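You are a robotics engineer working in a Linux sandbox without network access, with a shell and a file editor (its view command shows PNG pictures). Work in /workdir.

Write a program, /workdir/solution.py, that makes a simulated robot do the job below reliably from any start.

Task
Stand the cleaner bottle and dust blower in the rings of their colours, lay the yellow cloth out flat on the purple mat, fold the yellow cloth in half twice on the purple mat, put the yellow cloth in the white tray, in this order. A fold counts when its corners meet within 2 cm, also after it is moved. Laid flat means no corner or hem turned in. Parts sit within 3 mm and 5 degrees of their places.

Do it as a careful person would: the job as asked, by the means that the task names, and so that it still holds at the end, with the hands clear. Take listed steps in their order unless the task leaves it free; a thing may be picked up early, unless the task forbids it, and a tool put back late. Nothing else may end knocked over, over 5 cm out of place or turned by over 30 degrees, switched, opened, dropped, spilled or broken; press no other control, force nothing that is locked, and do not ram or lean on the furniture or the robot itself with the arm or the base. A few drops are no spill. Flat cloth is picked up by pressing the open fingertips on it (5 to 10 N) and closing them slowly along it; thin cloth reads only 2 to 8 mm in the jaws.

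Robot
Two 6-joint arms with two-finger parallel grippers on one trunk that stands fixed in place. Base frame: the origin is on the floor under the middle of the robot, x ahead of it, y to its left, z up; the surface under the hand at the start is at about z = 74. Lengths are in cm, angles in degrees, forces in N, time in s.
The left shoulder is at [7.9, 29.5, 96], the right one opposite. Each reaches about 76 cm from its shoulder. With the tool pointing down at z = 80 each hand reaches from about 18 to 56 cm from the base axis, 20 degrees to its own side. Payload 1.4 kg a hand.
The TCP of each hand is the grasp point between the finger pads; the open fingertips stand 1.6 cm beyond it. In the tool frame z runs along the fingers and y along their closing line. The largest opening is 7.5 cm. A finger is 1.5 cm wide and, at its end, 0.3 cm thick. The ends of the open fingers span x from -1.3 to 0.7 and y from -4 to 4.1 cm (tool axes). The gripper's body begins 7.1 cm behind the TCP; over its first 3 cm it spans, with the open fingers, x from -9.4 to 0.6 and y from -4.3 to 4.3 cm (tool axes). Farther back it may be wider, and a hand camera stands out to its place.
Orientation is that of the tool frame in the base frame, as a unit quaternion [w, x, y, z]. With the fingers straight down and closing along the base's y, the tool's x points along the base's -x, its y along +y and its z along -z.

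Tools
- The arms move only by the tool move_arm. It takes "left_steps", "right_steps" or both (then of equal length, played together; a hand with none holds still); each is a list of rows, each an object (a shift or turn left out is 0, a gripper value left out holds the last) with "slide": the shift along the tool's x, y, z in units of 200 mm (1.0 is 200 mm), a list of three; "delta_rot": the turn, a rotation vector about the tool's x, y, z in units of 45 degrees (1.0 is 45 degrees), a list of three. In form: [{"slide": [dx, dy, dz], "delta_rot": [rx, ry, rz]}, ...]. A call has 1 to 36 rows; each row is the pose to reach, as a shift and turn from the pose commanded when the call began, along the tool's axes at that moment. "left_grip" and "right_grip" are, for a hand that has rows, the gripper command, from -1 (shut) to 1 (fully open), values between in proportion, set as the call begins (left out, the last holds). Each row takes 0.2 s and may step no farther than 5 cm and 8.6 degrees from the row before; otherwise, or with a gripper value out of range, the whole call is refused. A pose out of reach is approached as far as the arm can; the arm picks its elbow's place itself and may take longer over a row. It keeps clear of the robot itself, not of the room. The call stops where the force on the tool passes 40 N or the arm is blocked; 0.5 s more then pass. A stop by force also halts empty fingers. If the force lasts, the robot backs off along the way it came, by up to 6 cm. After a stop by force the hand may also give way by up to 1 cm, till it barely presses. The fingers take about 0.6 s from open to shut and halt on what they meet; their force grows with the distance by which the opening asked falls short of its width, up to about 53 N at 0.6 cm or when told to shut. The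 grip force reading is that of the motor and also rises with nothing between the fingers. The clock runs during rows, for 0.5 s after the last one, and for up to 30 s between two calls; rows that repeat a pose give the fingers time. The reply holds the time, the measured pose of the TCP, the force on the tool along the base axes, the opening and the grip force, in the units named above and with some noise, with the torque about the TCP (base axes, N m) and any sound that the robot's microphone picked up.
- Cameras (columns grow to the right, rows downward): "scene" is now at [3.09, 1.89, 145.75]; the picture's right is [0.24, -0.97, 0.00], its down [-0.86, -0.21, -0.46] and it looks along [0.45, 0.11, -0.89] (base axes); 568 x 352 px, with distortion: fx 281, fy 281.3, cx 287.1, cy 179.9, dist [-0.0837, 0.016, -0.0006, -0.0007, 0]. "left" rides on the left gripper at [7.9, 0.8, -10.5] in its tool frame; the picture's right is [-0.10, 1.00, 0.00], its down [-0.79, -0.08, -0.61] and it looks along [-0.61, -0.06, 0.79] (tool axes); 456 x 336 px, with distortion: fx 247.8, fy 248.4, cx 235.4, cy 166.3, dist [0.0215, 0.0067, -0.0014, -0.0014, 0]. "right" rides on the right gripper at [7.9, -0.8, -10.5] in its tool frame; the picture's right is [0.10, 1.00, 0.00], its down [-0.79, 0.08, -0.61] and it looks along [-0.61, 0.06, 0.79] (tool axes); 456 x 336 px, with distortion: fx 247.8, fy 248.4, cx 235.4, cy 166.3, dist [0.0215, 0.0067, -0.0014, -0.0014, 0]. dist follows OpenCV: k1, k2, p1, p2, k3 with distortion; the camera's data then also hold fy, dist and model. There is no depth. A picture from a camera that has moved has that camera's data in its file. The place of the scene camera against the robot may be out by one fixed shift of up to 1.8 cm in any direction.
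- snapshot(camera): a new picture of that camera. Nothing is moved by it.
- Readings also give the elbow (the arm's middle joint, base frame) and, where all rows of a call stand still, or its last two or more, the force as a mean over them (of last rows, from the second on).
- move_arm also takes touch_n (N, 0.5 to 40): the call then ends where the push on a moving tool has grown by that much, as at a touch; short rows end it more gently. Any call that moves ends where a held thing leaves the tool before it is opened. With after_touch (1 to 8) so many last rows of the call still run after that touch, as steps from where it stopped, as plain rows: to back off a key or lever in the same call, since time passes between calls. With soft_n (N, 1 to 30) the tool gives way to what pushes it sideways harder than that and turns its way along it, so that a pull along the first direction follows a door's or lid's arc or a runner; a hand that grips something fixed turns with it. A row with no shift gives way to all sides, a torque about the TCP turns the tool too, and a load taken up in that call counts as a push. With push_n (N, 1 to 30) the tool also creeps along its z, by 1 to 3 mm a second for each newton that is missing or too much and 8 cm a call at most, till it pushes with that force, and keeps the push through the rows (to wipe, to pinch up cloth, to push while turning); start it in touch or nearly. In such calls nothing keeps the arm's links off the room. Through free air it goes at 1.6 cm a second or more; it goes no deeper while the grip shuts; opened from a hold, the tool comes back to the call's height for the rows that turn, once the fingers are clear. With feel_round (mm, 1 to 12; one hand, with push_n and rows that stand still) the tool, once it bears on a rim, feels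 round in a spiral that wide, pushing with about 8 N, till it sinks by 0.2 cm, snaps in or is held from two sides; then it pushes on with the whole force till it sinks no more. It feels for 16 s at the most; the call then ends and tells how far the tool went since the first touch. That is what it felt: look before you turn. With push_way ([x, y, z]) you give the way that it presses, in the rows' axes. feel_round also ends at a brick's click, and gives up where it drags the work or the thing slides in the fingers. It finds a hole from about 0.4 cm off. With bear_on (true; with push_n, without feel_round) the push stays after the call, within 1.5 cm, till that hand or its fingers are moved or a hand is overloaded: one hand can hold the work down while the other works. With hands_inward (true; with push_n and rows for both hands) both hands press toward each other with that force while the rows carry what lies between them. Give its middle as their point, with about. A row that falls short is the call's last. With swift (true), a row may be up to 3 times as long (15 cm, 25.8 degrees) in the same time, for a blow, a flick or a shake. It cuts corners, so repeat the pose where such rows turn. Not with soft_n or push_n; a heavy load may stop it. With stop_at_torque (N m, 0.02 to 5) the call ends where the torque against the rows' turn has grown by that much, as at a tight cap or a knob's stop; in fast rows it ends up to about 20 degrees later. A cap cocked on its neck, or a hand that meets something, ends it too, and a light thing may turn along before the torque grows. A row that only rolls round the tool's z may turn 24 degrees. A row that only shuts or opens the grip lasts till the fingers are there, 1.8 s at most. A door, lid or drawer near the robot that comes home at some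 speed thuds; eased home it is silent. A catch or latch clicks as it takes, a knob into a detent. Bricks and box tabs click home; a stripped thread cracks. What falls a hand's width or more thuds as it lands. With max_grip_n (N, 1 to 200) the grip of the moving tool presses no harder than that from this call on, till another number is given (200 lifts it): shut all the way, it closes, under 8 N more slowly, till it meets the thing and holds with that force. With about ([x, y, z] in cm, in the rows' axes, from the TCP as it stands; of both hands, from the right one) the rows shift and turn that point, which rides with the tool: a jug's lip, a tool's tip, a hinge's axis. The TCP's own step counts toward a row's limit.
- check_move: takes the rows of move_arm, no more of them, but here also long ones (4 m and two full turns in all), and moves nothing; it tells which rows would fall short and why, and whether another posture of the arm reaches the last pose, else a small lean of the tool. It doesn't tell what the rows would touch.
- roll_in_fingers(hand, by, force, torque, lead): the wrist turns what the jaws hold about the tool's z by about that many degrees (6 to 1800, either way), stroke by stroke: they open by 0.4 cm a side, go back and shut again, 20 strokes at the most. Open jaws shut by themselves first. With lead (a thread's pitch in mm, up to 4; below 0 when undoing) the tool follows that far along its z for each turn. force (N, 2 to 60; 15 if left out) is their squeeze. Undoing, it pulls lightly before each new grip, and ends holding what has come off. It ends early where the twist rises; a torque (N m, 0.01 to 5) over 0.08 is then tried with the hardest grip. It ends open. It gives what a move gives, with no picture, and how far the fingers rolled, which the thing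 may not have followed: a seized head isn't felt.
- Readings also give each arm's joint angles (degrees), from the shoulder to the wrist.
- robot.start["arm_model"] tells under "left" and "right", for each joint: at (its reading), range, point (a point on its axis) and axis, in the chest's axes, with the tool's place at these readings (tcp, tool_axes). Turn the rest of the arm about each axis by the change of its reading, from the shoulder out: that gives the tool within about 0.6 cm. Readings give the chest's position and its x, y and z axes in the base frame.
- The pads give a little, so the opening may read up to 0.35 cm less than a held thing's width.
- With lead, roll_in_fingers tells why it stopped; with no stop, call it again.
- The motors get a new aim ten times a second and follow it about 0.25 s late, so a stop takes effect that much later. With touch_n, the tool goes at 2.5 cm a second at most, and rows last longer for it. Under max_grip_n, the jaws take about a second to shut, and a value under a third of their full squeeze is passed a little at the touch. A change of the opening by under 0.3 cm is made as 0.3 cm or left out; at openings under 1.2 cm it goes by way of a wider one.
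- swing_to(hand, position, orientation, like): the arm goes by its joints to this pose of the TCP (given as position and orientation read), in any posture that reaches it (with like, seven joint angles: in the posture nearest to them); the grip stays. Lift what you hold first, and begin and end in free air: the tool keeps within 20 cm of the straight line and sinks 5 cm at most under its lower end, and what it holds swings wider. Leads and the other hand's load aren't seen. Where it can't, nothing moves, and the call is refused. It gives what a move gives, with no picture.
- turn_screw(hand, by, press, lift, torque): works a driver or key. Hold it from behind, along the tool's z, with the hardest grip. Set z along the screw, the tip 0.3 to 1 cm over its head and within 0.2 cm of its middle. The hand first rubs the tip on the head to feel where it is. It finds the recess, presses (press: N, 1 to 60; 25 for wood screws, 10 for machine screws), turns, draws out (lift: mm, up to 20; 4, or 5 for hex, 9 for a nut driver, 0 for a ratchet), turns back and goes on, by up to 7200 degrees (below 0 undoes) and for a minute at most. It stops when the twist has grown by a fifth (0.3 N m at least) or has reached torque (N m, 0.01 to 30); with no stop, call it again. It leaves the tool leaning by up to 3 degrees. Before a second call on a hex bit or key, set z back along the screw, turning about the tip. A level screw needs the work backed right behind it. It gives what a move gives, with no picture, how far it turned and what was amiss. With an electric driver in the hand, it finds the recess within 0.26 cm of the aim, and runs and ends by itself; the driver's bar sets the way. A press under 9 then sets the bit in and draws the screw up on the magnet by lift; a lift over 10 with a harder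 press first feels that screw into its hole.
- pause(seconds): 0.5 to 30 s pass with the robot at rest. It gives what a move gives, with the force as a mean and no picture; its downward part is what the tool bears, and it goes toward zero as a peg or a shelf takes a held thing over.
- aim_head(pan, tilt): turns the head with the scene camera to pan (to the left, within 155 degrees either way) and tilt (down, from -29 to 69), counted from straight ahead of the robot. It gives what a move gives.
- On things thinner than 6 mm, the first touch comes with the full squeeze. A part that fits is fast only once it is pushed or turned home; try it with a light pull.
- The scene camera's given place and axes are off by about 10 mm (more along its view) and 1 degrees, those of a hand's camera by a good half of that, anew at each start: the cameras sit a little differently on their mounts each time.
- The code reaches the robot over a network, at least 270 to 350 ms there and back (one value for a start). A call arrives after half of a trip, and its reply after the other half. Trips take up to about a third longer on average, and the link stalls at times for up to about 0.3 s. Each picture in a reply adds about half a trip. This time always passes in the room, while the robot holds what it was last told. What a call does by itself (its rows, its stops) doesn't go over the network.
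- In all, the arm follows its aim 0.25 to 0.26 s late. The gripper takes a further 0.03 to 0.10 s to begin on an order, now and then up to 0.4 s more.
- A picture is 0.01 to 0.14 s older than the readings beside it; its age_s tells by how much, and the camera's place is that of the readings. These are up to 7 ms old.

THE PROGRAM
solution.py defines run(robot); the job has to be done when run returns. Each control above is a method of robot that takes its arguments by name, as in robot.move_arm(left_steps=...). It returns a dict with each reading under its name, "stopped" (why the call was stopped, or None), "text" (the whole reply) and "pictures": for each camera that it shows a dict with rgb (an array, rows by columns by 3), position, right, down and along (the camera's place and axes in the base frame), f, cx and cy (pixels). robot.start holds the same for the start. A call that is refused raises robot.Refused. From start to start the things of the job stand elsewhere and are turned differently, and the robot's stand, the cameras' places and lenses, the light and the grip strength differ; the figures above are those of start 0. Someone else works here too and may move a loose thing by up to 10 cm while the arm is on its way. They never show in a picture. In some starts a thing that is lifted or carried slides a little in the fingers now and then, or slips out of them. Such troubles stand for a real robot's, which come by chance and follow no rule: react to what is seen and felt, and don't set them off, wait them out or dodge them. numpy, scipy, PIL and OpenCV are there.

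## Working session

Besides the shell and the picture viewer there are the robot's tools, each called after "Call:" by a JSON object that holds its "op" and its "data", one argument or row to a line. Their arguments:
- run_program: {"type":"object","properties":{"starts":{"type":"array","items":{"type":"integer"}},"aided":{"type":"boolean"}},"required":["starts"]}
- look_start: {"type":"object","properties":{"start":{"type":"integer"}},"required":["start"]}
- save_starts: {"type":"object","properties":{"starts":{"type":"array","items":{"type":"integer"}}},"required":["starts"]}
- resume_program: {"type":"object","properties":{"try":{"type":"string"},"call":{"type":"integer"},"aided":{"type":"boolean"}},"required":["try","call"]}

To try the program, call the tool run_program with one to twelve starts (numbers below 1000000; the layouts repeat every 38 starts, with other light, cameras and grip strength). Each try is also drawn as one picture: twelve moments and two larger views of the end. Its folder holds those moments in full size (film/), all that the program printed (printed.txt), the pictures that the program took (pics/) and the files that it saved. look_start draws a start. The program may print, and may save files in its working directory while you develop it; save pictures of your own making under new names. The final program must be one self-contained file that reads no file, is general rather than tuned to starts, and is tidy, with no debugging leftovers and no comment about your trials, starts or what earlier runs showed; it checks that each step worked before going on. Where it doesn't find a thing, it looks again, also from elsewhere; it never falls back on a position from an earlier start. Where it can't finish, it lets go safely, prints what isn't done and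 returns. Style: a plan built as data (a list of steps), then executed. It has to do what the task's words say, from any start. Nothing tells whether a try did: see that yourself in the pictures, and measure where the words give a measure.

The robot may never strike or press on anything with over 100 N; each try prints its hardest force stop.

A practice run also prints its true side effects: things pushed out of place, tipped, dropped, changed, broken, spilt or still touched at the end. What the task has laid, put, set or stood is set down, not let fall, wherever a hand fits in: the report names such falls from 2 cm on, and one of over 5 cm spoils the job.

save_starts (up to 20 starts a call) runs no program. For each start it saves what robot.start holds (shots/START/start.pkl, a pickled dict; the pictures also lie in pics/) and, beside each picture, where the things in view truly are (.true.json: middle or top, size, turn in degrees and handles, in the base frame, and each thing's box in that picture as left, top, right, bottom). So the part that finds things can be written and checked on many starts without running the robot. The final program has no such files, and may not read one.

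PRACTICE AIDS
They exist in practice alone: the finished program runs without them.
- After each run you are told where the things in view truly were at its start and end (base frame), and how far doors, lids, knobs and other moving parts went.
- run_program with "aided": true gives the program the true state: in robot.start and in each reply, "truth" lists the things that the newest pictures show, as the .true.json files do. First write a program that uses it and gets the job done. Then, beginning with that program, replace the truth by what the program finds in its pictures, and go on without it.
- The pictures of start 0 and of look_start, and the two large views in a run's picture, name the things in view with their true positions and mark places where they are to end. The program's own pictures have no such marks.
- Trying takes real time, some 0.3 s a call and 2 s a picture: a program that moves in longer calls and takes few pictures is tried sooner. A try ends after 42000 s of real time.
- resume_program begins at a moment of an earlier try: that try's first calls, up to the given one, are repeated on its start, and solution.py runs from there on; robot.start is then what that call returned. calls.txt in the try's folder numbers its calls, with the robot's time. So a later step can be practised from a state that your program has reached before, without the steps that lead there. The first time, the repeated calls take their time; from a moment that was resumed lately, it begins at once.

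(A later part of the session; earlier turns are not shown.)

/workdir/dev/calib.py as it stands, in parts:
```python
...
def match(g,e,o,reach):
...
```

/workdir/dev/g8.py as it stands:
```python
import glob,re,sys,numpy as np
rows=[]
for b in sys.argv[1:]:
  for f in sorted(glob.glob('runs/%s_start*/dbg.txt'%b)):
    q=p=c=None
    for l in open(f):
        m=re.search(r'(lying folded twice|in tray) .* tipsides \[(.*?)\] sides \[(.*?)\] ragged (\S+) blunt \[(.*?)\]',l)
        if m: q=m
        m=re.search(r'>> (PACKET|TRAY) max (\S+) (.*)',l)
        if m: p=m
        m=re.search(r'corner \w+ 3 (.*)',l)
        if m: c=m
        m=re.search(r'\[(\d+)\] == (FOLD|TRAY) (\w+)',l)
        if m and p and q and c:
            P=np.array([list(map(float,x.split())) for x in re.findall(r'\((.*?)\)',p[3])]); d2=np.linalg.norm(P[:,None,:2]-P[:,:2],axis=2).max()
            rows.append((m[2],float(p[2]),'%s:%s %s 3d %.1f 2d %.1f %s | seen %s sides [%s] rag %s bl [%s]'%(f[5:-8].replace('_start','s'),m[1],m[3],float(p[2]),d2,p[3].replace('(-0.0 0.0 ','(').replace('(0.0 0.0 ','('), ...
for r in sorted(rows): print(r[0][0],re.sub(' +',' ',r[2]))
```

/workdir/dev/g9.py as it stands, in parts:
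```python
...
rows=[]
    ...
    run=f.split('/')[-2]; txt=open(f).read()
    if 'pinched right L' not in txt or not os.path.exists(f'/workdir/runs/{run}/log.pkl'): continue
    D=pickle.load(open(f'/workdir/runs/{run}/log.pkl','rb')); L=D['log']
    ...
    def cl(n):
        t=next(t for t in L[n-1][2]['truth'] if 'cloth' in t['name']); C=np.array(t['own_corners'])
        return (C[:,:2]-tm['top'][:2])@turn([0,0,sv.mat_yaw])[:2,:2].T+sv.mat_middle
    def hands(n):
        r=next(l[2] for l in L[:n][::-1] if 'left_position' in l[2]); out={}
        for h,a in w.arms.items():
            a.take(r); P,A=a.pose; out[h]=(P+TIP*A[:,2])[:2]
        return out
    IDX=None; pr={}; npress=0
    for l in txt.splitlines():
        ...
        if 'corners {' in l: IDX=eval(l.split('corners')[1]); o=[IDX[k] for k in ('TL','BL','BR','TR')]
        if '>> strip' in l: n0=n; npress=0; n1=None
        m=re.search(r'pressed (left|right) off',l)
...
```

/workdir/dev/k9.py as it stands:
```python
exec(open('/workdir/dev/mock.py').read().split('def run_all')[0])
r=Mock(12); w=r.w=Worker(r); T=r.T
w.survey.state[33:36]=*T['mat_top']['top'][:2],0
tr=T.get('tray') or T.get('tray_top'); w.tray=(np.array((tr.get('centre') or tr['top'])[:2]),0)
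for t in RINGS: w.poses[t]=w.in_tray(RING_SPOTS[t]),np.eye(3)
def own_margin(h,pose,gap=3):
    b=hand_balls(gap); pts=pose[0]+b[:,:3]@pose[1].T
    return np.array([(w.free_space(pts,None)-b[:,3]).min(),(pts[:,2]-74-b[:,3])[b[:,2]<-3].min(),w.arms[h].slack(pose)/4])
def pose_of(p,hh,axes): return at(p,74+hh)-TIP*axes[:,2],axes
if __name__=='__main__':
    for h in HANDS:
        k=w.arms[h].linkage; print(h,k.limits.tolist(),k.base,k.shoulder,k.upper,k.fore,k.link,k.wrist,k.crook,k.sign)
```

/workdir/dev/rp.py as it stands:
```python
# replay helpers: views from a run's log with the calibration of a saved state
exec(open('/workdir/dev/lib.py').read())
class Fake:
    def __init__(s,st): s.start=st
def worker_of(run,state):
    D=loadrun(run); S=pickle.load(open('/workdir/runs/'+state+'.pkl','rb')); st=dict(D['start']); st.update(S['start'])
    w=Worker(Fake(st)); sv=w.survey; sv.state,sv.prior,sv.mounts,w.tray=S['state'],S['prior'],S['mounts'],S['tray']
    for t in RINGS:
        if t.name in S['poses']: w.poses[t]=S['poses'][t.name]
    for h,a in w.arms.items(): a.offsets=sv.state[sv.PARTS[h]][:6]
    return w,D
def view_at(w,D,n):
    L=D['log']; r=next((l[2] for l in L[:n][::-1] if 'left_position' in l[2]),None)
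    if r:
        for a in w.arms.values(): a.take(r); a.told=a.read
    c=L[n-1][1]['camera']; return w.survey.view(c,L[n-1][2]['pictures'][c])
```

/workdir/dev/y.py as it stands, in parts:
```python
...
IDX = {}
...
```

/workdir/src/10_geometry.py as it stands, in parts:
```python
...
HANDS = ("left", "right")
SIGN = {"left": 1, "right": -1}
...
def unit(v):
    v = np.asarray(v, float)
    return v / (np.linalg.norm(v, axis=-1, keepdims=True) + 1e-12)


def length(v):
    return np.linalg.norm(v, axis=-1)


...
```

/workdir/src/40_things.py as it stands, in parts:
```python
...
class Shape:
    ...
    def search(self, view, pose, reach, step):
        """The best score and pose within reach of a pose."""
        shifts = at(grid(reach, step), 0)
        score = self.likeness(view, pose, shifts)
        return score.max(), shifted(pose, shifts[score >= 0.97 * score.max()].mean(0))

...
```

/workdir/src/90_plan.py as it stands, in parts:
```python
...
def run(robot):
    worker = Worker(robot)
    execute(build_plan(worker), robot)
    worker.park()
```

```bash
cd /workdir && python dev/g8.py 150 151 152 153 | cut -c1-230; python - <<'EOF'
import pickle
P=pickle.load(open('/workdir/dev/packets.pkl','rb')) if 0 else None
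EOF
head -20 dev/k11.py | cut -c1-200; ls -la dev/*.pkl
```

```text
F 150s11:350 ok 3d 1.8 2d 1.7 (0.1) (1.6 -0.6 0.2) (1.6 0.1 0.3) (0.6 0.0 1.3) | seen [0.6 1.25] 1.39 sides [17.6 18.3 18.2 17.7] rag 0.7 bl [0.1 0.9 0.9 0.4]
F 152s17:327 BAD 3d 1.8 2d 1.7 (0.1) (0.8 0.1 0.4) (0.7 0.6 0.8) (1.3 -1.0 0.8) | seen [2.15 0.5 ] 2.21 sides [18.3 18. 18. 18.2] rag 1.0 bl [0.3 0.3 1.4 0.9]
F 153s33:567 BAD 3d 1.8 2d 1.8 (0.2) (1.5 -0.1 0.3) (1.7 0.5 0.7) (0.9 0.4 0.8) | seen [0.8 1.25] 1.48 sides [17.3 18. 18.5 17.7] rag 0.6 bl [0.3 0.8 0.8 0.5]
F 153s29:284 BAD 3d 1.9 2d 1.8 (0.1) (0.8 0.5 0.1) (-0.2 1.8 0.2) (-0.9 0.2 0.9) | seen [2.6 2.1] 3.34 sides [18.1 17.5 17.7 19.2] rag 0.9 bl [1.4 0.4 0.6 0.9]
F 151s1:375 BAD 3d 2.0 2d 2.0 (0.2) (1.4 0.7 0.1) (1.9 -0.6 0.2) (1.3 -0.1 1.7) | seen [1.45 1.45] 2.05 sides [18. 17.6 18.6 18.8] rag 0.9 bl [0.2 0.7 0.9 1.3]
F 152s6:359 ok 3d 2.0 2d 1.9 (0.1) (1.6 -0.5 0.6) (1.8 -0.6 0.8) (1.4 -0.5 1.3) | seen [1. 0.8] 1.28 sides [17.8 17.8 18. 18.4] rag 0.6 bl [0.3 0.1 0.5 0.8]
F 153s37:582 BAD 3d 2.1 2d 2.1 (0.1) (-0.1 0.1 0.8) (0.3 0.0 1.0) (-1.7 -0.6 0.8) | seen [2.5 1.75] 3.05 sides [17.9 17.4 18.6 18.2] rag 0.6 bl [0.4 0.6 1. 0.3]
F 153s32:593 ok 3d 2.2 2d 2.2 (0.1) (-0.6 -1.7 1.0) (0.5 0.2 0.5) (-0.5 0.2 2.0) | seen [0.5 1.8] 1.87 sides [17.6 17.4 18.5 17.9] rag 0.5 bl [0.6 0.1 0.5 0.5]
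F 150s30:664 BAD 3d 2.2 2d 2.2 (0.1) (1.6 -0.1 0.1) (1.6 -1.5 0.3) (1.3 -1.5 1.2) | seen [1.9 0.95] 2.12 sides [17.1 18.3 18.3 17.3] rag 0.6 bl [0.5 0.8 0.9 0.7]
F 150s6:363 BAD 3d 2.3 2d 2.3 (0.1) (1.6 0.2 0.1) (2.0 -0.8 0.4) (1.5 -1.7 0.7) | seen [2.1 0.85] 2.27 sides [16.4 18.5 17.1 18.4] rag 1.1 bl [0.3 1.6 0.5 0.8]
F 151s5:461 BAD 3d 2.4 2d 2.0 (0.1) (0.4 1.4 0.9) (1.1 1.7 1.4) (-0.2 1.3 1.8) | seen [1.2 2.1] 2.42 sides [17.6 18.7 17.9 17.7] rag 0.9 bl [0.3 1.2 1.3 0.5]
F 151s5:477 BAD 3d 2.4 2d 2.0 (0.1) (0.4 1.4 0.9) (1.1 1.7 1.4) (-0.3 1.0 1.6) | seen [1.55 1.95] 2.49 sides [17.6 18.7 17.9 17.7] rag 0.9 bl [0.3 1.2 1.3 0.5]
F 151s1:392 BAD 3d 2.5 2d 1.9 (0.2) (1.3 0.8 0.1) (1.6 -0.5 0.3) (0.0 0.6 1.9) | seen [0.7 2.35] 2.45 sides [18.1 17.8 19.2 18.3] rag 0.7 bl [0.2 0.9 0.9 1. ]
F 150s30:396 BAD 3d 2.7 2d 2.6 (0.1) (0.6 0.3 0.2) (2.1 -0.3 1.6) (2.0 -1.7 0.7) | seen [2.3 1.05] 2.53 sides [18. 17.8 18.1 18.2] rag 0.9 bl [0.1 0.9 0.9 1. ]
F 151s3:349 BAD 3d 2.8 2d 2.8 (0.1) (0.8 1.0 0.1) (2.5 1.2 0.1) (0.1 0.9 1.1) | seen [1.45 2.4 ] 2.80 sides [18.6 18.3 18.9 17.8] rag 1.2 bl [0.6 1.7 1.3 0.4]
F 153s31:348 BAD 3d 2.8 2d 2.6 (0.1) (-2.4 0.0 0.8) (-1.4 0.4 1.2) (-2.6 -0.1 1.1) | seen [2.9 2.65] 3.93 sides [17.6 17.7 17.9 19.5] rag 1.0 bl [0.7 0.5 0.9 1.6]
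F 153s33:369 BAD 3d 2.8 2d 2.8 (0.1) (2.6 -0.9 0.3) (-0.2 -0.9 0.6) (0.2 -1.1 0.9) | seen [1.45 2.8 ] 3.15 sides [17.9 17.5 20.1 18.4] rag 1.0 bl [0.6 0.6 0.9 1.4]
F 150s6:703 BAD 3d 2.9 2d 2.5 (0.1) (1.5 1.0 0.1) (1.8 0.3 0.1) (2.0 -1.4 1.5) | seen [2.85 0.7 ] 2.93 sides [17.9 17.8 18.3 18.4] rag 1.0 bl [1. 0.8 1.3 1.3]
F 150s0:385 BAD 3d 2.9 2d 2.8 (0.1) (0.3 0.2 0.2) (2.8 -0.4 0.1) (2.6 -1.0 0.9) | seen [1.95 0.55] 2.03 sides [17.7 17.3 17.5 18.9] rag 1.0 bl [0.5 0.1 0.4 1.4]
F 150s7:316 BAD 3d 2.9 2d 3.0 (0.1) (2.0 0.2 0.1) (2.1 2.1 0.1) (1.3 0.2 0.5) | seen [2.25 1.5 ] 2.70 sides [18.8 18.3 18.6 18.4] rag 0.9 bl [0.1 1.3 1.1 0.7]
F 151s3:333 BAD 3d 3.0 2d 3.0 (0.1) (0.8 1.1 0.1) (2.6 1.4 0.1) (2.5 0.6 0.4) | seen [1.25 0.55] 1.37 sides [19. 18.2 18.7 18.1] rag 1.2 bl [0.6 1.7 1.2 0.4]
F 150s19:430 BAD 3d 3.0 2d 3.0 (0.4) (1.2 -0.9 0.1) (2.8 -1.1 0.5) (0.9 -2.6 0.8) | seen [1.65 2.25] 2.79 sides [17.3 17.4 18.3 18.8] rag 0.9 bl [0.1 0.5 0.5 1.1]
F 152s20:372 BAD 3d 3.0 2d 2.5 (0.1) (0.3 0.7 0.3) (1.5 -1.3 0.2) (1.1 -1.7 1.8) | seen [3.45 1.2 ] 3.65 sides [17. 17.8 18. 19.6] rag 1.1 bl [0.3 1.1 1.1 1.6]
F 153s34:351 BAD 3d 3.2 2d 3.0 (0.1) (1.0 0.0 0.5) (-0.5 1.3 0.2) (-1.9 0.9 1.4) | seen [1.1 3.15] 3.34 sides [16.8 17.4 19.2 18.9] rag 1.0 bl [0.6 1. 1.4 1.4]
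F 152s7:429 BAD 3d 3.3 2d 3.2 (0.1) (0.2 0.8 0.1) (1.8 2.7 0.1) (-0.2 2.1 0.4) | seen [1.05 2.25] 2.48 sides [18.7 17.8 18.9 19.8] rag 1.8 bl [1.9 0.6 1.1 0.7]
F 150s20:604 BAD 3d 3.3 2d 2.9 (0.1) (0.9 0.1 0.2) (1.2 0.1 0.7) (-1.6 -0.5 2.3) | seen [2.1 2. ] 2.90 sides [18. 17.5 19. 18.1] rag 0.7 bl [0.3 0.4 1.1 0.5]
F 150s0:768 BAD 3d 3.3 2d 2.8 (0.7) (-1.7 1.7 0.9) (-1.5 2.3 1.2) (-2.6 1.0 2.5) | seen [2. 2.5] 3.20 sides [17.8 17.8 17.3 18.3] rag 0.8 bl [0.6 0.5 0.3 1.1]
F 150s9:616 BAD 3d 3.4 2d 3.4 (0.2) (1.6 -0.3 0.1) (3.3 -0.6 0.5) (1.9 -1.1 0.5) | seen [1.85 1.45] 2.35 sides [17.8 17.7 18.6 18.7] rag 0.7 bl [0.2 0.6 0.9 0.9]
F 153s33:890 BAD 3d 3.4 2d 3.4 (0.6) (1.8 -0.6 0.1) (-0.5 1.9 0.1) (-0.4 1.2 0.5) | seen [1.1 2.45] 2.69 sides [16.9 17.9 19.1 19.4] rag 1.5 bl [0.3 0.8 0.7 2.2]
F 153s30:458 BAD 3d 3.6 2d 3.5 (0.1) (2.7 1.7 0.1) (2.9 1.9 1.0) (1.4 1.9 1.0) | seen [0.5 1.8] 1.87 sides [17.9 17.5 18.9 17.8] rag 0.8 bl [0.1 0.4 1.2 0.3]
F 151s8:366 BAD 3d 3.8 2d 3.8 (0.3) (-0.5 -1.9 0.5) (3.2 -1.0 0.6) (0.3 1.0 0.3) | seen [0.45 3.1 ] 3.13 sides [17. 18.1 19.1 18.5] rag 1.7 bl [0.1 0.7 0.6 2.2]
F 151s8:354 BAD 3d 3.8 2d 3.8 (0.3) (-0.5 -1.9 0.4) (3.2 -1.0 0.6) (0.3 1.0 0.3) | seen [0.5 3.1] 3.14 sides [17. 18.1 19.1 18.5] rag 1.7 bl [0.1 0.7 0.6 2.2]
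F 151s23:359 BAD 3d 3.9 2d 3.8 (0.1) (0.9 2.9 0.1) (1.5 3.5 0.5) (0.2 1.7 1.2) | seen [2.55 1.8 ] 3.12 sides [17.4 17.4 18.7 17.4] rag 1.2 bl [0.4 0.2 1.6 0.2]
F 153s36:436 BAD 3d 4.4 2d 4.5 (0.1) (-0.2 1.7 0.1) (0.6 1.3 0.6) (-3.8 0.3 0.6) | seen [1.75 2.85] 3.34 sides [17.7 17.6 18.7 17.9] rag 1.3 bl [1. 1.8 1.6 0.7]
F 152s19:348 BAD 3d 4.5 2d 4.5 (0.1) (1.4 -0.4 0.6) (3.4 -1.7 0.2) (3.6 -2.7 0.4) | seen [3.05 0.55] 3.10 sides [17.7 18.1 18.7 19.2] rag 1.5 bl [0.6 0.4 0.9 2.1]
F 153s29:571 BAD 3d 4.6 2d 4.5 (0.1) (1.1 2.8 0.3) (-1.6 4.2 0.1) (-2.5 3.4 1.9) | seen [2.05 3.7 ] 4.23 sides [18. 18.4 18.8 19.1] rag 1.3 bl [0.2 0.8 0.5 1.6]
F 151s23:344 BAD 3d 4.9 2d 4.8 (0.1) (0.9 3.0 0.1) (0.5 4.8 0.5) (-1.3 4.0 1.2) | seen [1.5 2.45] 2.87 sides [17. 17.8 19.1 18.5] rag 1.3 bl [1. 0.3 1.9 0.5]
F 153s27:389 BAD 3d 5.4 2d 5.4 (0.1) (2.2 1.3 0.1) (0.5 5.4 0.1) (0.9 0.4 0.5) | seen [0.3 0.35] 0.46 sides [18.2 17.4 18. 20.5] rag 1.2 bl [1.1 1.7 1. 1.5]
T 152s17:352 ok 3d 1.2 2d 1.2 (0.5) (0.6 -0.1 1.0) (0.3 0.4 1.3) (-0.2 -0.7 1.3) | seen [1.6 1. ] 1.89 sides [17.6 17.5 18.5 17.9] rag 0.8 bl [0.5 0.6 1.2 0.7]
T 150s11:373 BAD 3d 1.5 2d 1.5 (0.5) (1.4 -0.6 0.7) (1.2 0.1 0.7) (0.5 -0.1 1.8) | seen [0.75 0.95] 1.21 sides [18.2 18.1 19.1 17.7] rag 0.8 bl [0.7 0.3 1.2 0.2]
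T 151s5:500 BAD 3d 1.9 2d 1.1 (0.5) (0.1 0.9 1.6) (0.4 1.0 2.0) (-0.7 0.7 1.9) | seen [1.2 1.8] 2.16 sides [18.5 17.9 18.7 17.8] rag 1.6 bl [0.4 1.1 2.3 1.1]
T 152s6:384 BAD 3d 1.9 2d 1.8 (0.5) (1.2 -0.8 1.2) (1.3 -1.0 1.4) (-0.4 -0.4 1.5) | seen [0.95 2.1 ] 2.30 sides [17.9 17.3 18.8 18.6] rag 0.8 bl [1.1 0.6 0.8 1. ]
T 150s30:419 BAD 3d 2.0 2d 1.9 (0.5) (0.4 0.2 0.7) (1.1 -0.3 1.8) (0.9 -1.6 1.2) | seen [2.05 0.85] 2.22 sides [18.3 17.5 18.8 18.2] rag 0.7 bl [0.4 0.1 0.8 0.9]
T 150s7:339 BAD 3d 2.0 2d 2.0 (0.5) (1.5 -0.3 0.5) (1.3 1.5 0.7) (-0.0 0.1 1.0) | seen [1.85 1.9 ] 2.65 sides [18.7 17.2 20. 19.6] rag 1.5 bl [1.7 1. 1.9 0.6]
T 150s30:687 ok 3d 2.0 2d 2.0 (0.5) (1.5 0.1 0.6) (1.7 -1.0 0.7) (1.4 -1.2 1.3) | seen [1.75 0.75] 1.90 sides [18. 17.7 18.9 18.1] rag 1.0 bl [0.5 0.4 1.4 0.3]
T 150s6:387 BAD 3d 2.0 2d 2.0 (0.5) (1.1 -0.1 0.5) (0.9 -1.2 0.8) (0.5 -1.9 1.1) | seen [2.25 1.25] 2.57 sides [18. 17.7 19.9 18.6] rag 1.6 bl [1.5 2.1 1.2 0.7]
T 153s32:616 ok 3d 2.1 2d 2.0 (0.5) (-1.1 -1.4 1.3) (0.3 0.0 0.6) (-0.3 0.2 2.1) | seen [0.5 1.35] 1.44 sides [18.2 17.8 18.3 17.6] rag 0.4 bl [0.6 0.5 0.6 0.4]
T 150s6:726 BAD 3d 2.3 2d 1.9 (0.5) (0.8 0.7 0.7) (0.7 0.2 0.9) (0.0 -1.0 2.1) | seen [2.35 1.15] 2.62 sides [17.9 17.5 18.3 18.2] rag 0.6 bl [0.3 0.5 1. 0.3]
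T 151s1:415 BAD 3d 2.4 2d 1.7 (0.5) (1.2 0.3 0.5) (1.4 -0.9 0.7) (0.1 0.1 2.5) | seen [1.25 2.2 ] 2.53 sides [17.9 17.6 19.6 18.3] rag 0.8 bl [1.1 0.7 1.3 0.5]
T 152s20:396 BAD 3d 2.6 2d 2.6 (0.6) (0.4 0.3 0.9) (1.3 -2.1 0.7) (-0.1 -1.9 1.9) | seen [2.8 1.9] 3.38 sides [18. 17.6 18.7 19.9] rag 1.2 bl [1.7 1.1 1.5 1.1]
T 150s9:639 ok 3d 2.6 2d 2.5 (0.6) (1.7 -0.8 0.8) (2.4 -0.8 1.2) (1.1 -1.2 1.2) | seen [1.65 1.05] 1.96 sides [18.3 17.3 18.8 18.7] rag 0.7 bl [0.6 0.3 0.8 1. ]
T 152s7:454 BAD 3d 2.7 2d 2.7 (0.5) (-0.2 0.3 0.5) (1.5 2.2 0.5) (-0.2 1.9 0.8) | seen [0.95 2. ] 2.21 sides [19.2 17.8 19.6 19.9] rag 1.8 bl [2.3 0.3 1.5 0.5]
T 151s3:379 BAD 3d 2.8 2d 2.8 (0.5) (0.6 0.7 0.6) (2.6 1.0 0.5) (1.3 0.9 1.0) | seen [0.95 1.35] 1.65 sides [19.7 18.8 19.1 17.9] rag 0.7 bl [0.8 0.7 1. 0.1]
T 150s19:453 BAD 3d 2.9 2d 2.8 (0.6) (0.6 -0.9 0.6) (1.0 -1.1 1.4) (-0.9 -2.7 1.3) | seen [1.4 1.95] 2.40 sides [17.8 16.8 18.6 18.9] rag 0.7 bl [1.1 0.4 0.6 1. ]
T 150s20:627 BAD 3d 3.3 2d 2.6 (0.5) (0.8 -0.0 0.6) (1.0 -0.0 1.3) (-1.5 -0.8 2.8) | seen [2.2 1.8] 2.84 sides [18. 17.5 18.3 17.6] rag 0.6 bl [0.5 0.5 1. 0.4]
T 151s8:389 BAD 3d 3.7 2d 3.6 (0.7) (-1.4 -2.0 1.0) (2.1 -1.4 1.9) (-0.5 0.7 1.4) | seen [0.65 3. ] 3.07 sides [18.9 17.4 20.1 18.5] rag 1.8 bl [0.9 0.5 0.6 2.4]
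T 150s0:408 BAD 3d 3.7 2d 3.6 (0.5) (0.3 -0.2 0.5) (3.0 -1.9 0.5) (2.6 -2.5 1.2) | seen [2.6 0.65] 2.68 sides [18.9 16.7 18.8 19.1] rag 1.4 bl [0.3 0.3 1.1 1.7]
T 151s23:383 BAD 3d 3.8 2d 3.8 (0.5) (0.8 2.8 0.5) (1.1 3.6 1.0) (-0.3 2.0 1.4) | seen [2.1 2.1] 2.97 sides [19.8 18.3 19.5 17.6] rag 1.2 bl [1.1 1.3 1.5 0.5]
T 152s19:373 BAD 3d 4.2 2d 4.2 (0.5) (1.0 -0.3 1.0) (3.0 -1.7 0.6) (3.3 -2.6 0.7) | seen [2.75 0.65] 2.83 sides [18.3 17.2 18.9 19.4] rag 1.6 bl [0.4 0.1 0.8 2. ]
__name__='x'; exec(open('/workdir/dev/k9.py').read())
for way in (50,65):
 for mid in ((42,5),(46,5),(42,-3)):
  a=heading(way); C=np.array(mid)+8.85*a
  print('way',way,'mid',mid)
  for name,L in [('out%d'%l,facing(way,-l)) for l in (20,30,40)]+[('in%d'%l,facing(way+180,l)) for l in (10,20,30,40)]:
    out=[]
    for hh,s in ((6,9),(6,11),(3,11),(0.5,16)):
        pl=pose_of(C-1.3*a-(hh>3)*a,hh,L); row=[]
        for lean in (34,45):
            pr=pose_of(C-s*a,3 if hh==3 else .7,facing(way,lean)); row.append('%.1f'%room_between(w.arms['left'].balls(pl),w.arms['right'].balls(pr)))
        out.append('h%g s%g slack %.0f room %s'%(hh,s,w.arms['left'].slack(pl),'/'.join(row)))
    print('  ',name,' | '.join(out))
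-rw-r--r-- 1 agent agent 5601167 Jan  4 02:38 dev/opens.pkl
-rw-r--r-- 1 agent agent  683654 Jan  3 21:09 dev/packets.pkl
-rw-r--r-- 1 agent agent 2316717 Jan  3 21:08 dev/strips.pkl
```

```bash
cd /workdir && grep -n "ASTRIDE\|GATHER *=" dev/e*.py old/v*/85_fold.py | cut -c1-230 | head -40; ls runs | sed 's/_start.*//' | uniq -c | tail -45 | tr '\n' ' '
```

```text
old/v15/85_fold.py:8:ASTRIDE = 5.8               # the opening from which the lower hem is pinched up
old/v15/85_fold.py:114:            heel = self.press_heels(hand, aim, axes, ASTRIDE)
old/v15/85_fold.py:122:            self.bear_down([hand], FIRM, hold=1, opening=ASTRIDE)
old/v15/85_fold.py:126:                self.press_heels(hand, aim + 2 * inward, axes, ASTRIDE, 4)
old/v16/85_fold.py:10:ASTRIDE = 5.8               # the opening from which the lower hem is pinched up
old/v16/85_fold.py:136:            heel = self.press_heels(hand, aim, axes, ASTRIDE)
old/v16/85_fold.py:144:            self.bear_down([hand], FIRM, hold=1, opening=ASTRIDE)
old/v16/85_fold.py:148:                self.press_heels(hand, aim + 2 * inward, axes, ASTRIDE, 4)
old/v17/85_fold.py:11:ASTRIDE = 5.8               # the opening from which the lower hem is pinched up
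old/v17/85_fold.py:138:            heel = self.press_heels(hand, aim, axes, ASTRIDE)
old/v17/85_fold.py:146:            self.bear_down([hand], FIRM, hold=1, opening=ASTRIDE)
old/v17/85_fold.py:150:                self.press_heels(hand, aim + 2 * inward, axes, ASTRIDE, 4)
old/v18/85_fold.py:14:ASTRIDE = 5.8               # the opening from which the lower hem is pinched up
old/v18/85_fold.py:140:            heel = self.press_heels(hand, aim, axes, ASTRIDE)
old/v18/85_fold.py:148:            self.bear_down([hand], FIRM, hold=1, opening=ASTRIDE)
old/v18/85_fold.py:152:                self.press_heels(hand, aim + 2 * inward, axes, ASTRIDE, 4)
old/v19/85_fold.py:14:ASTRIDE = 5.8               # the opening from which the lower hem is pinched up
old/v19/85_fold.py:145:            heel = self.press_heels(hand, aim, axes, ASTRIDE)
old/v19/85_fold.py:153:            self.bear_down([hand], FIRM, hold=1, opening=ASTRIDE)
old/v19/85_fold.py:157:                self.press_heels(hand, aim + 2 * inward, axes, ASTRIDE, 4)
old/v5/85_fold.py:7:GATHER = 4.5                # the opening from which a fold's line is pinched up
old/v6/85_fold.py:7:GATHER = 4.5                # the opening from which a fold's line is pinched up
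old/v7/85_fold.py:7:GATHER = 4.5                # the opening from which a fold's line is pinched up
old/v8/85_fold.py:7:GATHER = 4.5                # the opening from which a fold's line is pinched up
      6 109       6 110       1 111       1 112       1 113       1 114       1 115      12 116       1 117       1 118       1 119      12 120       1 121       1 122       1 123       1 124       1 125       1 126       1 127       1 128       1 129       1 130       1 131       1 132       1 133       1 134       1 135       1 136       1 137       1 138       1 139       1 140      12 141       1 142       1 143      12 144       1 145       1 146       1 147       1 148      12 149      12 150      12 151      12 152      12 153 
```

```bash
cd /workdir && for sn in 26:34 27:34 35:27 37:54 34:29 34:30; do s=${sn%:*}; n=${sn#*:}; echo s$s; grep "^\[\($n\|$((n+1))\)[0-9]\]" runs/153_start$s/dbg.txt | grep "misses\|corner\|side miss\|>> strip" | cut -c1-120; done; python - <<'EOF'
import pickle
for s,a,b in ((26,347,355),(27,346,354),(35,274,282),(37,540,548),(34,299,307)):
    E=pickle.load(open(f'/workdir/runs/153_start{s}/log.pkl','rb'))['extra']; print(f'153_start{s}:'+','.join(str(n) for t,n in E if a<=n<b),end=' ',file=open('/tmp/sp','a' if s!=26 else 'w'))
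EOF
python dev/tv.py x1.1 c4 w21 mark $(cat /tmp/sp)
```

```text
s26
[347] >> strip L [1.96 0.63] R [0.73 0.23] lens T 35.3 B 34.9 z [0.2 0.1 1.  0.3]
[349]    misses L -0.20 R 0.25
[351]    corner right 0 [0.9  0.45] 1.01
[353]    corner left 3 [0.4 3.7] 3.72
[353]    side miss -0.10
[355] >> strip L [1.96 0.63] R [0.73 0.23] lens T 35.3 B 34.9 z [0.2 0.1 1.  0.3]
s27
[346] >> strip L [ 0.04 -0.5 ] R [ 1.75 -0.45] lens T 35.0 B 35.1 z [0.9 1.1 0.1 0.1]
[348]    misses L 0.10 R -0.35
[350]    corner right 0 [2.65 0.7 ] 2.74
[352]    corner left 3 [1.15 0.6 ] 1.30
[352]    side miss 0.60
[354] >> strip L [ 0.04 -0.5 ] R [ 1.75 -0.45] lens T 35.0 B 35.1 z [0.9 1.1 0.1 0.1]
s35
[274] >> strip L [1.17 0.31] R [-0.87  1.23] lens T 34.6 B 35.5 z [0.2 0.1 0.7 0.1]
[276]    misses L -0.10 R -0.05
[278]    corner right 0 [0.4 1.4] 1.46
[280]    corner left 3 [0.6 1.3] 1.43
[280]    side miss -0.35
[282] >> strip L [1.17 0.31] R [-0.87  1.23] lens T 34.6 B 35.5 z [0.2 0.1 0.7 0.1]
s37
[540] >> strip L [1.9  1.63] R [0.3  2.53] lens T 33.9 B 34.7 z [0.9 0.1 0.5 0.5]
[542]    misses L -0.30 R 0.10
[544]    corner right 0 [3.  1.6] 3.40
[546]    corner left 3 [0.8 2.2] 2.34
[546]    side miss -0.45
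[548] >> strip L [1.9  1.63] R [0.3  2.53] lens T 33.9 B 34.7 z [0.9 0.1 0.5 0.5]
s34
[299] >> strip L [-0.03 -0.28] R [ 1.55 -0.17] lens T 35.3 B 35.4 z [0.7 0.1 1.2 0.1]
[301]    misses L 0.30 R 0.00
[303]    corner right 0 [1.3 0.9] 1.58
[305]    corner left 3 [0.65 0.3 ] 0.72
[305]    side miss 0.35
[307] >> strip L [-0.03 -0.28] R [ 1.55 -0.17] lens T 35.3 B 35.4 z [0.7 0.1 1.2 0.1]
s34
[301]    misses L 0.30 R 0.00
[303]    corner right 0 [1.3 0.9] 1.58
[305]    corner left 3 [0.65 0.3 ] 0.72
[305]    side miss 0.35
[307] >> strip L [-0.03 -0.28] R [ 1.55 -0.17] lens T 35.3 B 35.4 z [0.7 0.1 1.2 0.1]
```

View /workdir/view/a.png

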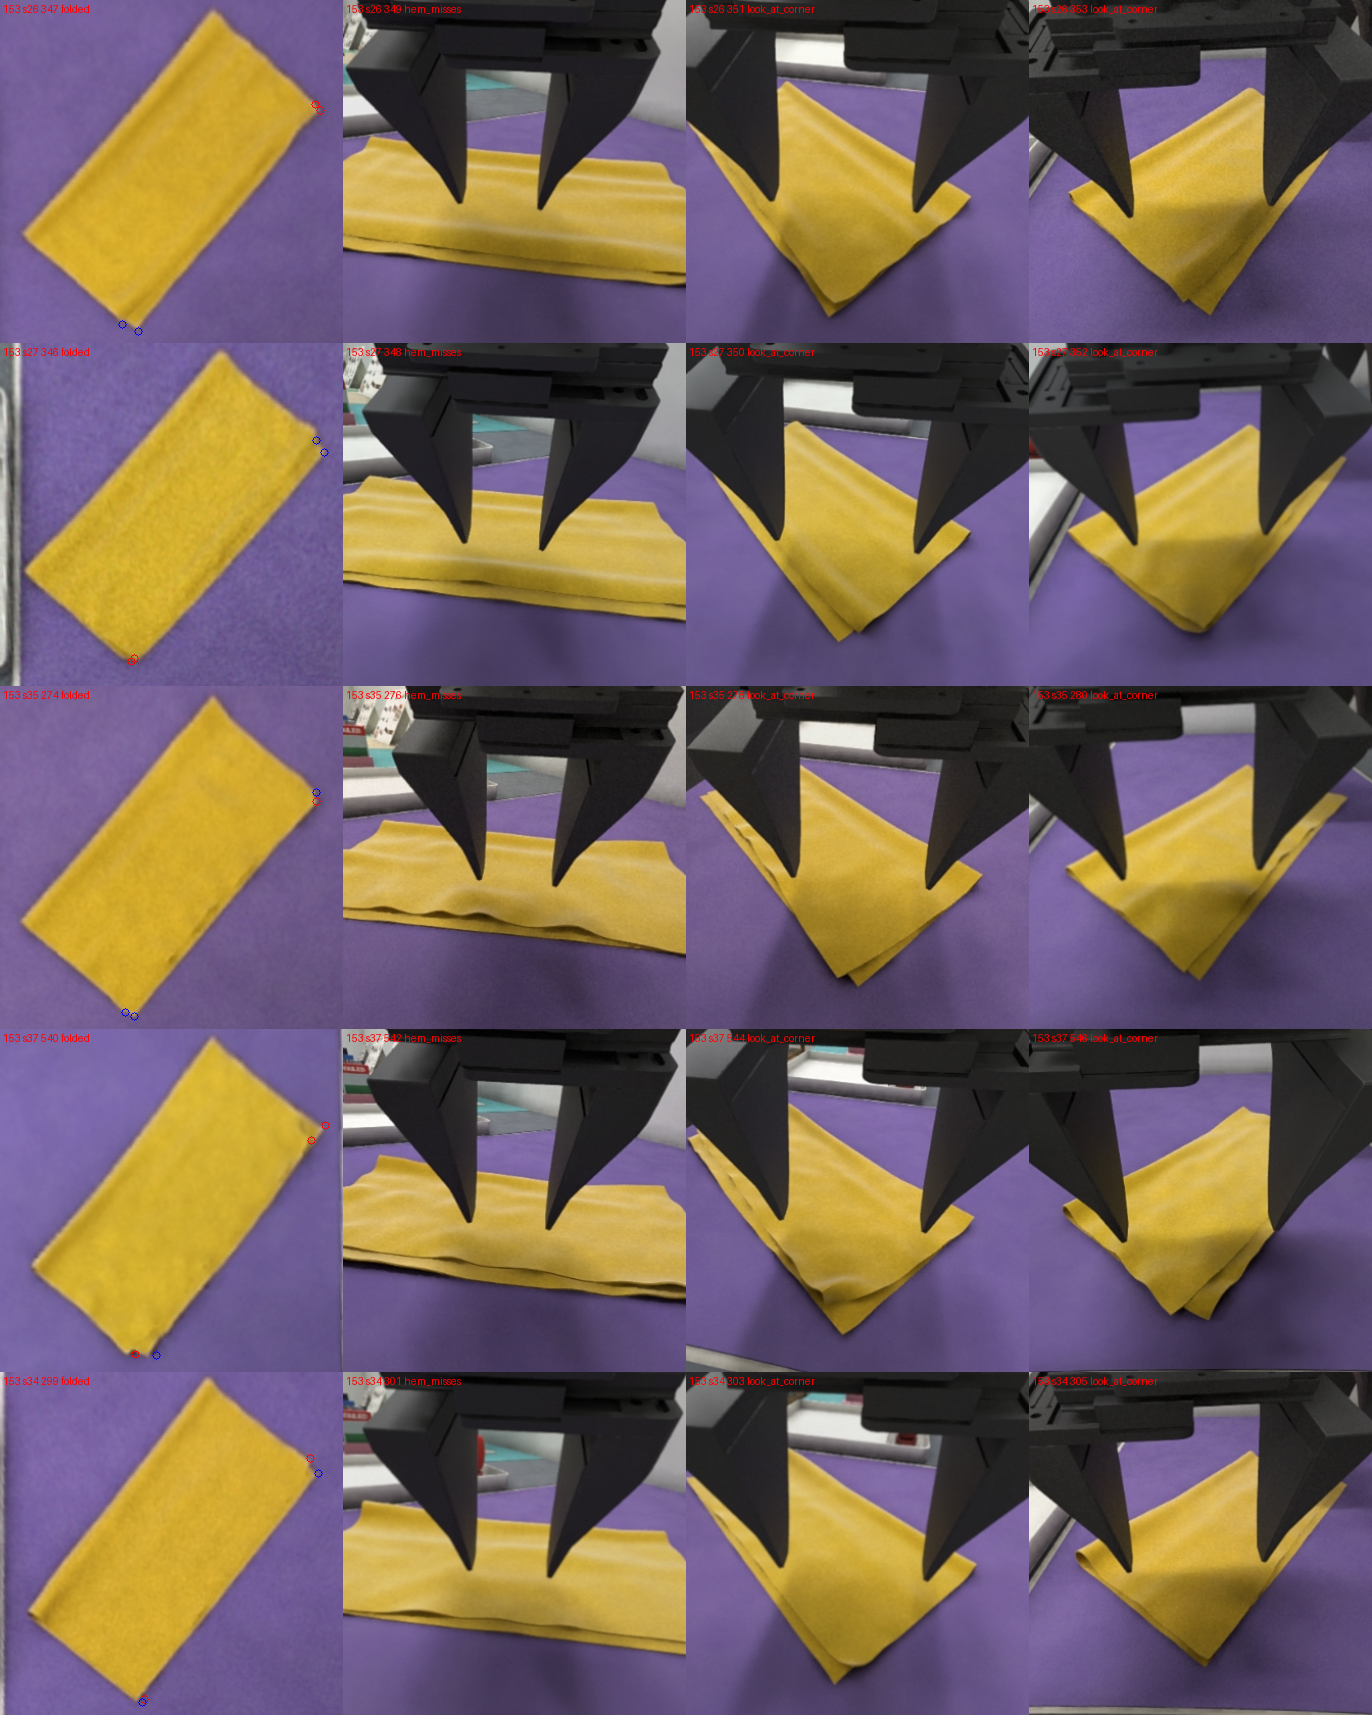

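```bash
cd /workdir && python - <<'EOF'
s=open('dev/g9.py').read()
head=s[:s.index("    IDX=None; pr={}")].replace("'pinched right L'","'>> strip'")
open('dev/g10.py','w').write(head+'''    IDX=None; n0=None
    for l in txt.splitlines():
        m=re.match(r'\\[(\\d+)\\]',l)
        if not m: continue
        n=int(m[1])
        if 'corners {' in l: IDX=eval(l.split('corners')[1]); o=[IDX[k] for k in ('TL','BL','BR','TR')]; n0=n; mid={}; np_=None
        if n0 is None: continue
        m=re.search(r'middle (\\w+) along (\\S+) in (\\S+) true along (\\S+)',l)
        if m: mid[m[1]]=np.array([float(m[2]),float(m[4])])*SIGN[m[1]]
        if 'pressed left' in l and np_ is None: np_=n
        m=re.search(r'pinched left.*gap (\\S+) right.*gap (\\S+)',l)
        if m: gaps=m.groups(); ns=n
        m=re.search(r'>> strip L \\[(.*?)\\] R \\[(.*?)\\]',l)
        if m and np_ and len(mid)==2:
            C=cl(n0)[o]; ah=unit(C[1]+C[2]-C[0]-C[3]); H=hands(np_); H2=hands(np_+6); M={'left':C[:2].mean(0),'right':C[2:].mean(0)}; sd={'left':length(C[0]-C[1]),'right':length(C[2]-C[3])}
            for k,h in enumerate(HANDS): rows.append((h,(H[h]-M[h])@ah,'%-8s %s place %5.2f shut %5.2f | seen %5.2f true %5.2f | side %.1f gap %s -> %5.1f'%(run.replace('_start','s'),h[0],(H[h]-M[h])@ah,(H2[h]-M[h])@ah,*mid[h],sd[h],gaps[k],float(m[k+1].split()[0]))))
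            n0=None
for r in sorted(rows): print(r[2])
''')
EOF
python dev/g10.py 149 150 151 152 153 > /tmp/o; n=$(grep -c " l place" /tmp/o); paste <(grep " l place" /tmp/o) <(grep " r place" /tmp/o) | sed 's/place//g; s/shut//g; s/seen//g; s/true//g; s/side//g; s/gap//g; s/  */ /g'
```

```text
153s29 l -0.84 -0.45 | -0.34 0.50 | 34.5 0.21 -> -0.3	151s2 r -1.91 -1.86 | -2.14 -0.29 | 35.2 0.22 -> -4.6
150s13 l -0.64 -0.40 | -0.23 0.33 | 34.8 0.23 -> -0.6	150s0 r -1.23 -1.11 | -0.37 0.62 | 34.1 0.22 -> -0.6
153s30 l -0.63 -0.50 | -0.14 0.39 | 34.6 0.24 -> -0.9	153s34 r -1.00 -0.62 | -0.23 0.62 | 35.2 0.22 -> -0.0
153s26 l -0.57 -0.34 | -0.14 0.42 | 33.9 0.25 -> 0.0	153s36 r -0.88 -0.79 | -0.24 0.50 | 33.8 0.21 -> 0.9
153s33 l -0.45 -0.51 | -0.38 -0.00 | 34.9 0.22 -> -3.7	151s21 r -0.79 -0.58 | -0.03 0.80 | 34.0 0.22 -> 0.4
153s33 l -0.36 -0.31 | -0.46 -0.11 | 35.5 0.21 -> -0.5	150s20 r -0.69 -0.61 | -0.23 0.36 | 34.8 0.22 -> -0.5
149s5 l -0.36 -0.10 | 0.01 0.18 | 34.6 0.21 -> -0.5	150s19 r -0.67 -0.22 | 0.07 0.78 | 33.7 0.23 -> 0.8
149s15 l -0.33 -0.42 | -0.34 -0.10 | 35.5 0.21 -> -1.3	150s9 r -0.53 -0.12 | 0.25 0.61 | 34.0 0.22 -> -0.6
153s35 l -0.31 -0.07 | -0.17 0.11 | 35.6 0.22 -> 2.9	152s6 r -0.43 -0.36 | -0.14 0.13 | 35.5 0.22 -> -1.5
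149s3 l -0.31 -0.26 | -0.21 0.05 | 35.1 0.20 -> -0.9	149s27 r -0.42 -0.19 | -0.35 -0.10 | 35.4 0.23 -> -0.8
149s21 l -0.29 -0.19 | -0.30 -0.11 | 35.2 0.22 -> -0.8	153s37 r -0.41 -0.15 | -0.43 -0.21 | 34.8 0.22 -> -0.4
151s10 l -0.28 -0.29 | -0.75 -0.52 | 35.2 0.24 -> -0.7	149s3 r -0.39 -0.05 | 0.19 0.60 | 35.5 0.20 -> 2.9
152s18 l -0.27 0.18 | 0.06 0.32 | 35.6 0.21 -> -0.7	153s27 r -0.38 -0.32 | -0.18 0.07 | 34.5 0.23 -> -0.3
153s27 l -0.27 0.13 | -0.27 -0.04 | 35.3 0.21 -> -1.3	150s4 r -0.35 -0.36 | -0.22 -0.01 | 33.3 0.20 -> 0.2
153s33 l -0.22 -0.25 | -0.35 -0.10 | 35.2 0.21 -> -1.1	152s11 r -0.35 -0.40 | 0.03 0.35 | 35.4 0.22 -> 2.7
153s34 l -0.21 -0.25 | 0.10 0.23 | 35.4 0.22 -> 2.8	149s21 r -0.28 0.11 | 0.03 0.28 | 35.6 0.22 -> -0.9
150s20 l -0.21 -0.15 | -0.31 -0.10 | 35.5 0.22 -> -1.0	150s30 r -0.26 0.12 | 0.12 0.52 | 35.3 0.20 -> -0.3
152s20 l -0.18 -0.24 | -0.07 0.20 | 34.6 0.22 -> -0.4	153s29 r -0.24 0.04 | -0.17 -0.04 | 35.3 0.21 -> -0.5
150s30 l -0.17 -0.08 | -0.28 -0.09 | 35.7 0.22 -> -0.8	150s7 r -0.22 -0.35 | 0.49 0.60 | 35.3 0.23 -> 1.6
150s7 l -0.17 -0.16 | 0.17 0.40 | 35.7 0.23 -> -0.8	151s5 r -0.21 0.22 | -0.12 -0.02 | 35.2 0.21 -> -1.3
149s27 l -0.16 -0.24 | -0.28 -0.04 | 34.6 0.23 -> 1.0	152s18 r -0.21 0.33 | 0.12 0.34 | 35.0 0.21 -> -0.4
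150s4 l -0.14 0.10 | -0.19 -0.05 | 35.2 0.20 -> -0.8	150s6 r -0.19 -0.14 | -0.24 -0.10 | 35.3 0.22 -> -0.4
151s3 l -0.14 -0.07 | -0.21 -0.20 | 35.1 0.20 -> -0.5	152s20 r -0.16 -0.15 | -0.44 -0.18 | 35.0 0.20 -> -0.5
150s6 l -0.13 0.38 | -0.03 0.17 | 35.4 0.22 -> -0.7	153s33 r -0.14 0.15 | -0.04 0.02 | 35.4 0.22 -> -0.6
151s1 l -0.13 -0.19 | 0.06 0.03 | 35.5 0.23 -> -0.7	153s33 r -0.12 0.20 | -0.05 -0.01 | 35.7 0.22 -> 1.6
150s9 l -0.13 -0.07 | -0.07 -0.02 | 34.8 0.22 -> -0.1	149s16 r -0.11 0.07 | 0.01 -0.01 | 35.6 0.20 -> -1.0
152s6 l -0.13 0.14 | 0.03 0.15 | 35.5 0.22 -> -1.0	153s33 r -0.08 0.44 | 0.04 0.12 | 35.5 0.22 -> 0.1
153s31 l -0.12 -0.20 | -0.36 -0.29 | 34.4 0.22 -> -2.3	153s26 r -0.07 -0.01 | -0.30 -0.20 | 35.4 0.23 -> -0.2
149s8 l -0.11 -0.03 | 0.17 0.20 | 35.6 0.20 -> -0.3	150s20 r -0.05 -0.07 | -0.33 -0.23 | 35.4 0.20 -> -1.0
150s30 l -0.08 0.08 | -0.21 -0.16 | 35.7 0.22 -> -0.6	152s19 r -0.05 -0.22 | 0.10 0.24 | 35.3 0.19 -> 1.2
150s20 l -0.05 -0.01 | -0.22 -0.12 | 35.5 0.22 -> -0.6	150s6 r -0.05 -0.16 | -0.24 -0.06 | 35.2 0.22 -> -0.8
151s23 l -0.05 0.36 | -0.18 -0.21 | 35.5 0.22 -> -1.2	150s13 r -0.02 -0.08 | -0.09 -0.24 | 35.4 0.26 -> -0.3
152s7 l -0.05 -0.11 | -0.00 -0.09 | 35.1 0.23 -> 0.1	153s31 r -0.02 0.19 | -0.08 -0.19 | 35.4 0.22 -> -0.5
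153s29 l -0.04 0.31 | -0.28 -0.22 | 35.5 0.21 -> -0.7	149s8 r 0.00 0.25 | 0.02 0.01 | 35.5 0.21 -> -1.4
152s11 l -0.02 0.46 | -0.13 -0.20 | 33.0 0.22 -> -1.6	153s35 r 0.01 0.12 | -0.07 -0.13 | 35.0 0.22 -> -0.9
151s2 l -0.01 0.45 | 0.34 0.37 | 35.5 0.22 -> -0.8	151s10 r 0.01 0.28 | 0.06 0.25 | 35.4 0.22 -> 0.9
152s24 l 0.01 0.14 | -0.00 -0.10 | 35.6 0.23 -> -0.6	152s4 r 0.02 -0.08 | 0.02 0.04 | 35.3 0.20 -> -1.2
150s6 l 0.04 0.49 | -0.00 0.01 | 35.5 0.22 -> -1.3	151s8 r 0.02 0.18 | 0.01 0.06 | 35.4 0.23 -> -1.2
152s19 l 0.04 0.31 | -0.54 -0.55 | 35.4 0.23 -> -0.5	152s24 r 0.04 -0.03 | -0.29 -0.38 | 35.1 0.23 -> -1.3
150s0 l 0.06 0.37 | 0.06 0.09 | 35.4 0.22 -> -0.4	150s11 r 0.05 0.21 | -0.13 -0.18 | 35.3 0.22 -> -1.1
149s16 l 0.09 0.34 | 0.19 0.15 | 35.5 0.23 -> -0.2	151s23 r 0.06 0.38 | 0.00 -0.11 | 35.5 0.21 -> -1.6
150s9 l 0.13 0.28 | -0.08 -0.28 | 34.9 0.22 -> -0.9	152s17 r 0.11 0.15 | -0.21 -0.37 | 35.4 0.21 -> -1.0
150s19 l 0.17 0.20 | -0.43 -0.71 | 35.6 0.23 -> -0.5	149s5 r 0.11 0.59 | 0.09 0.00 | 35.4 0.21 -> -0.7
150s11 l 0.19 0.36 | -0.18 -0.30 | 34.7 0.22 -> -1.1	150s9 r 0.13 0.54 | 0.31 0.09 | 35.1 0.22 -> -0.1
152s4 l 0.26 0.73 | -0.23 -0.66 | 34.5 0.20 -> -2.1	151s3 r 0.15 0.32 | 0.10 -0.18 | 35.1 0.20 -> -1.0
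153s36 l 0.26 0.56 | 0.68 0.38 | 34.4 0.21 -> 4.0	151s16 r 0.16 0.25 | 0.02 -0.16 | 35.4 0.23 -> -0.9
152s17 l 0.30 0.79 | -0.01 -0.18 | 35.1 0.21 -> -0.5	149s12 r 0.16 0.38 | -0.00 -0.20 | 35.1 0.22 -> -1.9
149s12 l 0.31 0.32 | 0.04 -0.25 | 35.5 0.22 -> -5.7	153s30 r 0.18 0.47 | 0.11 -0.09 | 35.4 0.24 -> -0.5
151s21 l 0.35 0.30 | -0.31 -0.55 | 34.3 0.22 -> -2.6	153s29 r 0.20 0.57 | -0.24 -0.42 | 35.2 0.21 -> -0.6
151s5 l 0.37 0.79 | -0.18 -0.46 | 34.2 0.21 -> -1.6	151s12 r 0.23 0.85 | -0.02 -0.18 | 35.4 0.22 -> -1.6
151s16 l 0.43 0.72 | 0.11 -0.36 | 34.4 0.23 -> -0.8	150s0 r 0.24 0.27 | -0.26 -0.51 | 35.5 0.22 -> -0.7
150s0 l 0.47 0.49 | -0.03 -0.32 | 35.0 0.22 -> 0.5	149s10 r 0.25 0.43 | -0.15 -0.56 | 35.5 0.22 -> -1.3
149s10 l 0.51 0.69 | -0.72 -1.26 | 33.7 0.22 -> -2.7	153s36 r 0.30 0.48 | -0.25 -0.61 | 34.9 0.21 -> -0.7
151s8 l 0.62 0.86 | 0.27 -0.31 | 35.1 0.23 -> 0.6	151s1 r 0.33 0.68 | 0.45 -0.09 | 34.5 0.21 -> -1.2
153s37 l 0.76 1.09 | 0.35 -0.33 | 34.1 0.22 -> 2.8	149s15 r 0.34 0.92 | 0.12 -0.29 | 35.2 0.22 -> -1.8
151s12 l 0.88 0.90 | 0.08 -0.74 | 32.8 0.22 -> -5.9	152s7 r 0.35 0.72 | 0.41 0.21 | 35.0 0.23 -> -1.2
153s32 l 1.01 1.28 | -0.06 -1.04 | 33.5 0.20 -> -2.2	150s30 r 0.49 0.72 | -0.06 -0.41 | 34.6 0.26 -> -1.0
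153s36 l 1.11 1.43 | 0.82 -0.16 | 35.3 0.15 -> -0.7	153s32 r 0.57 0.88 | 0.42 -0.27 | 34.5 0.20 -> -1.1
```

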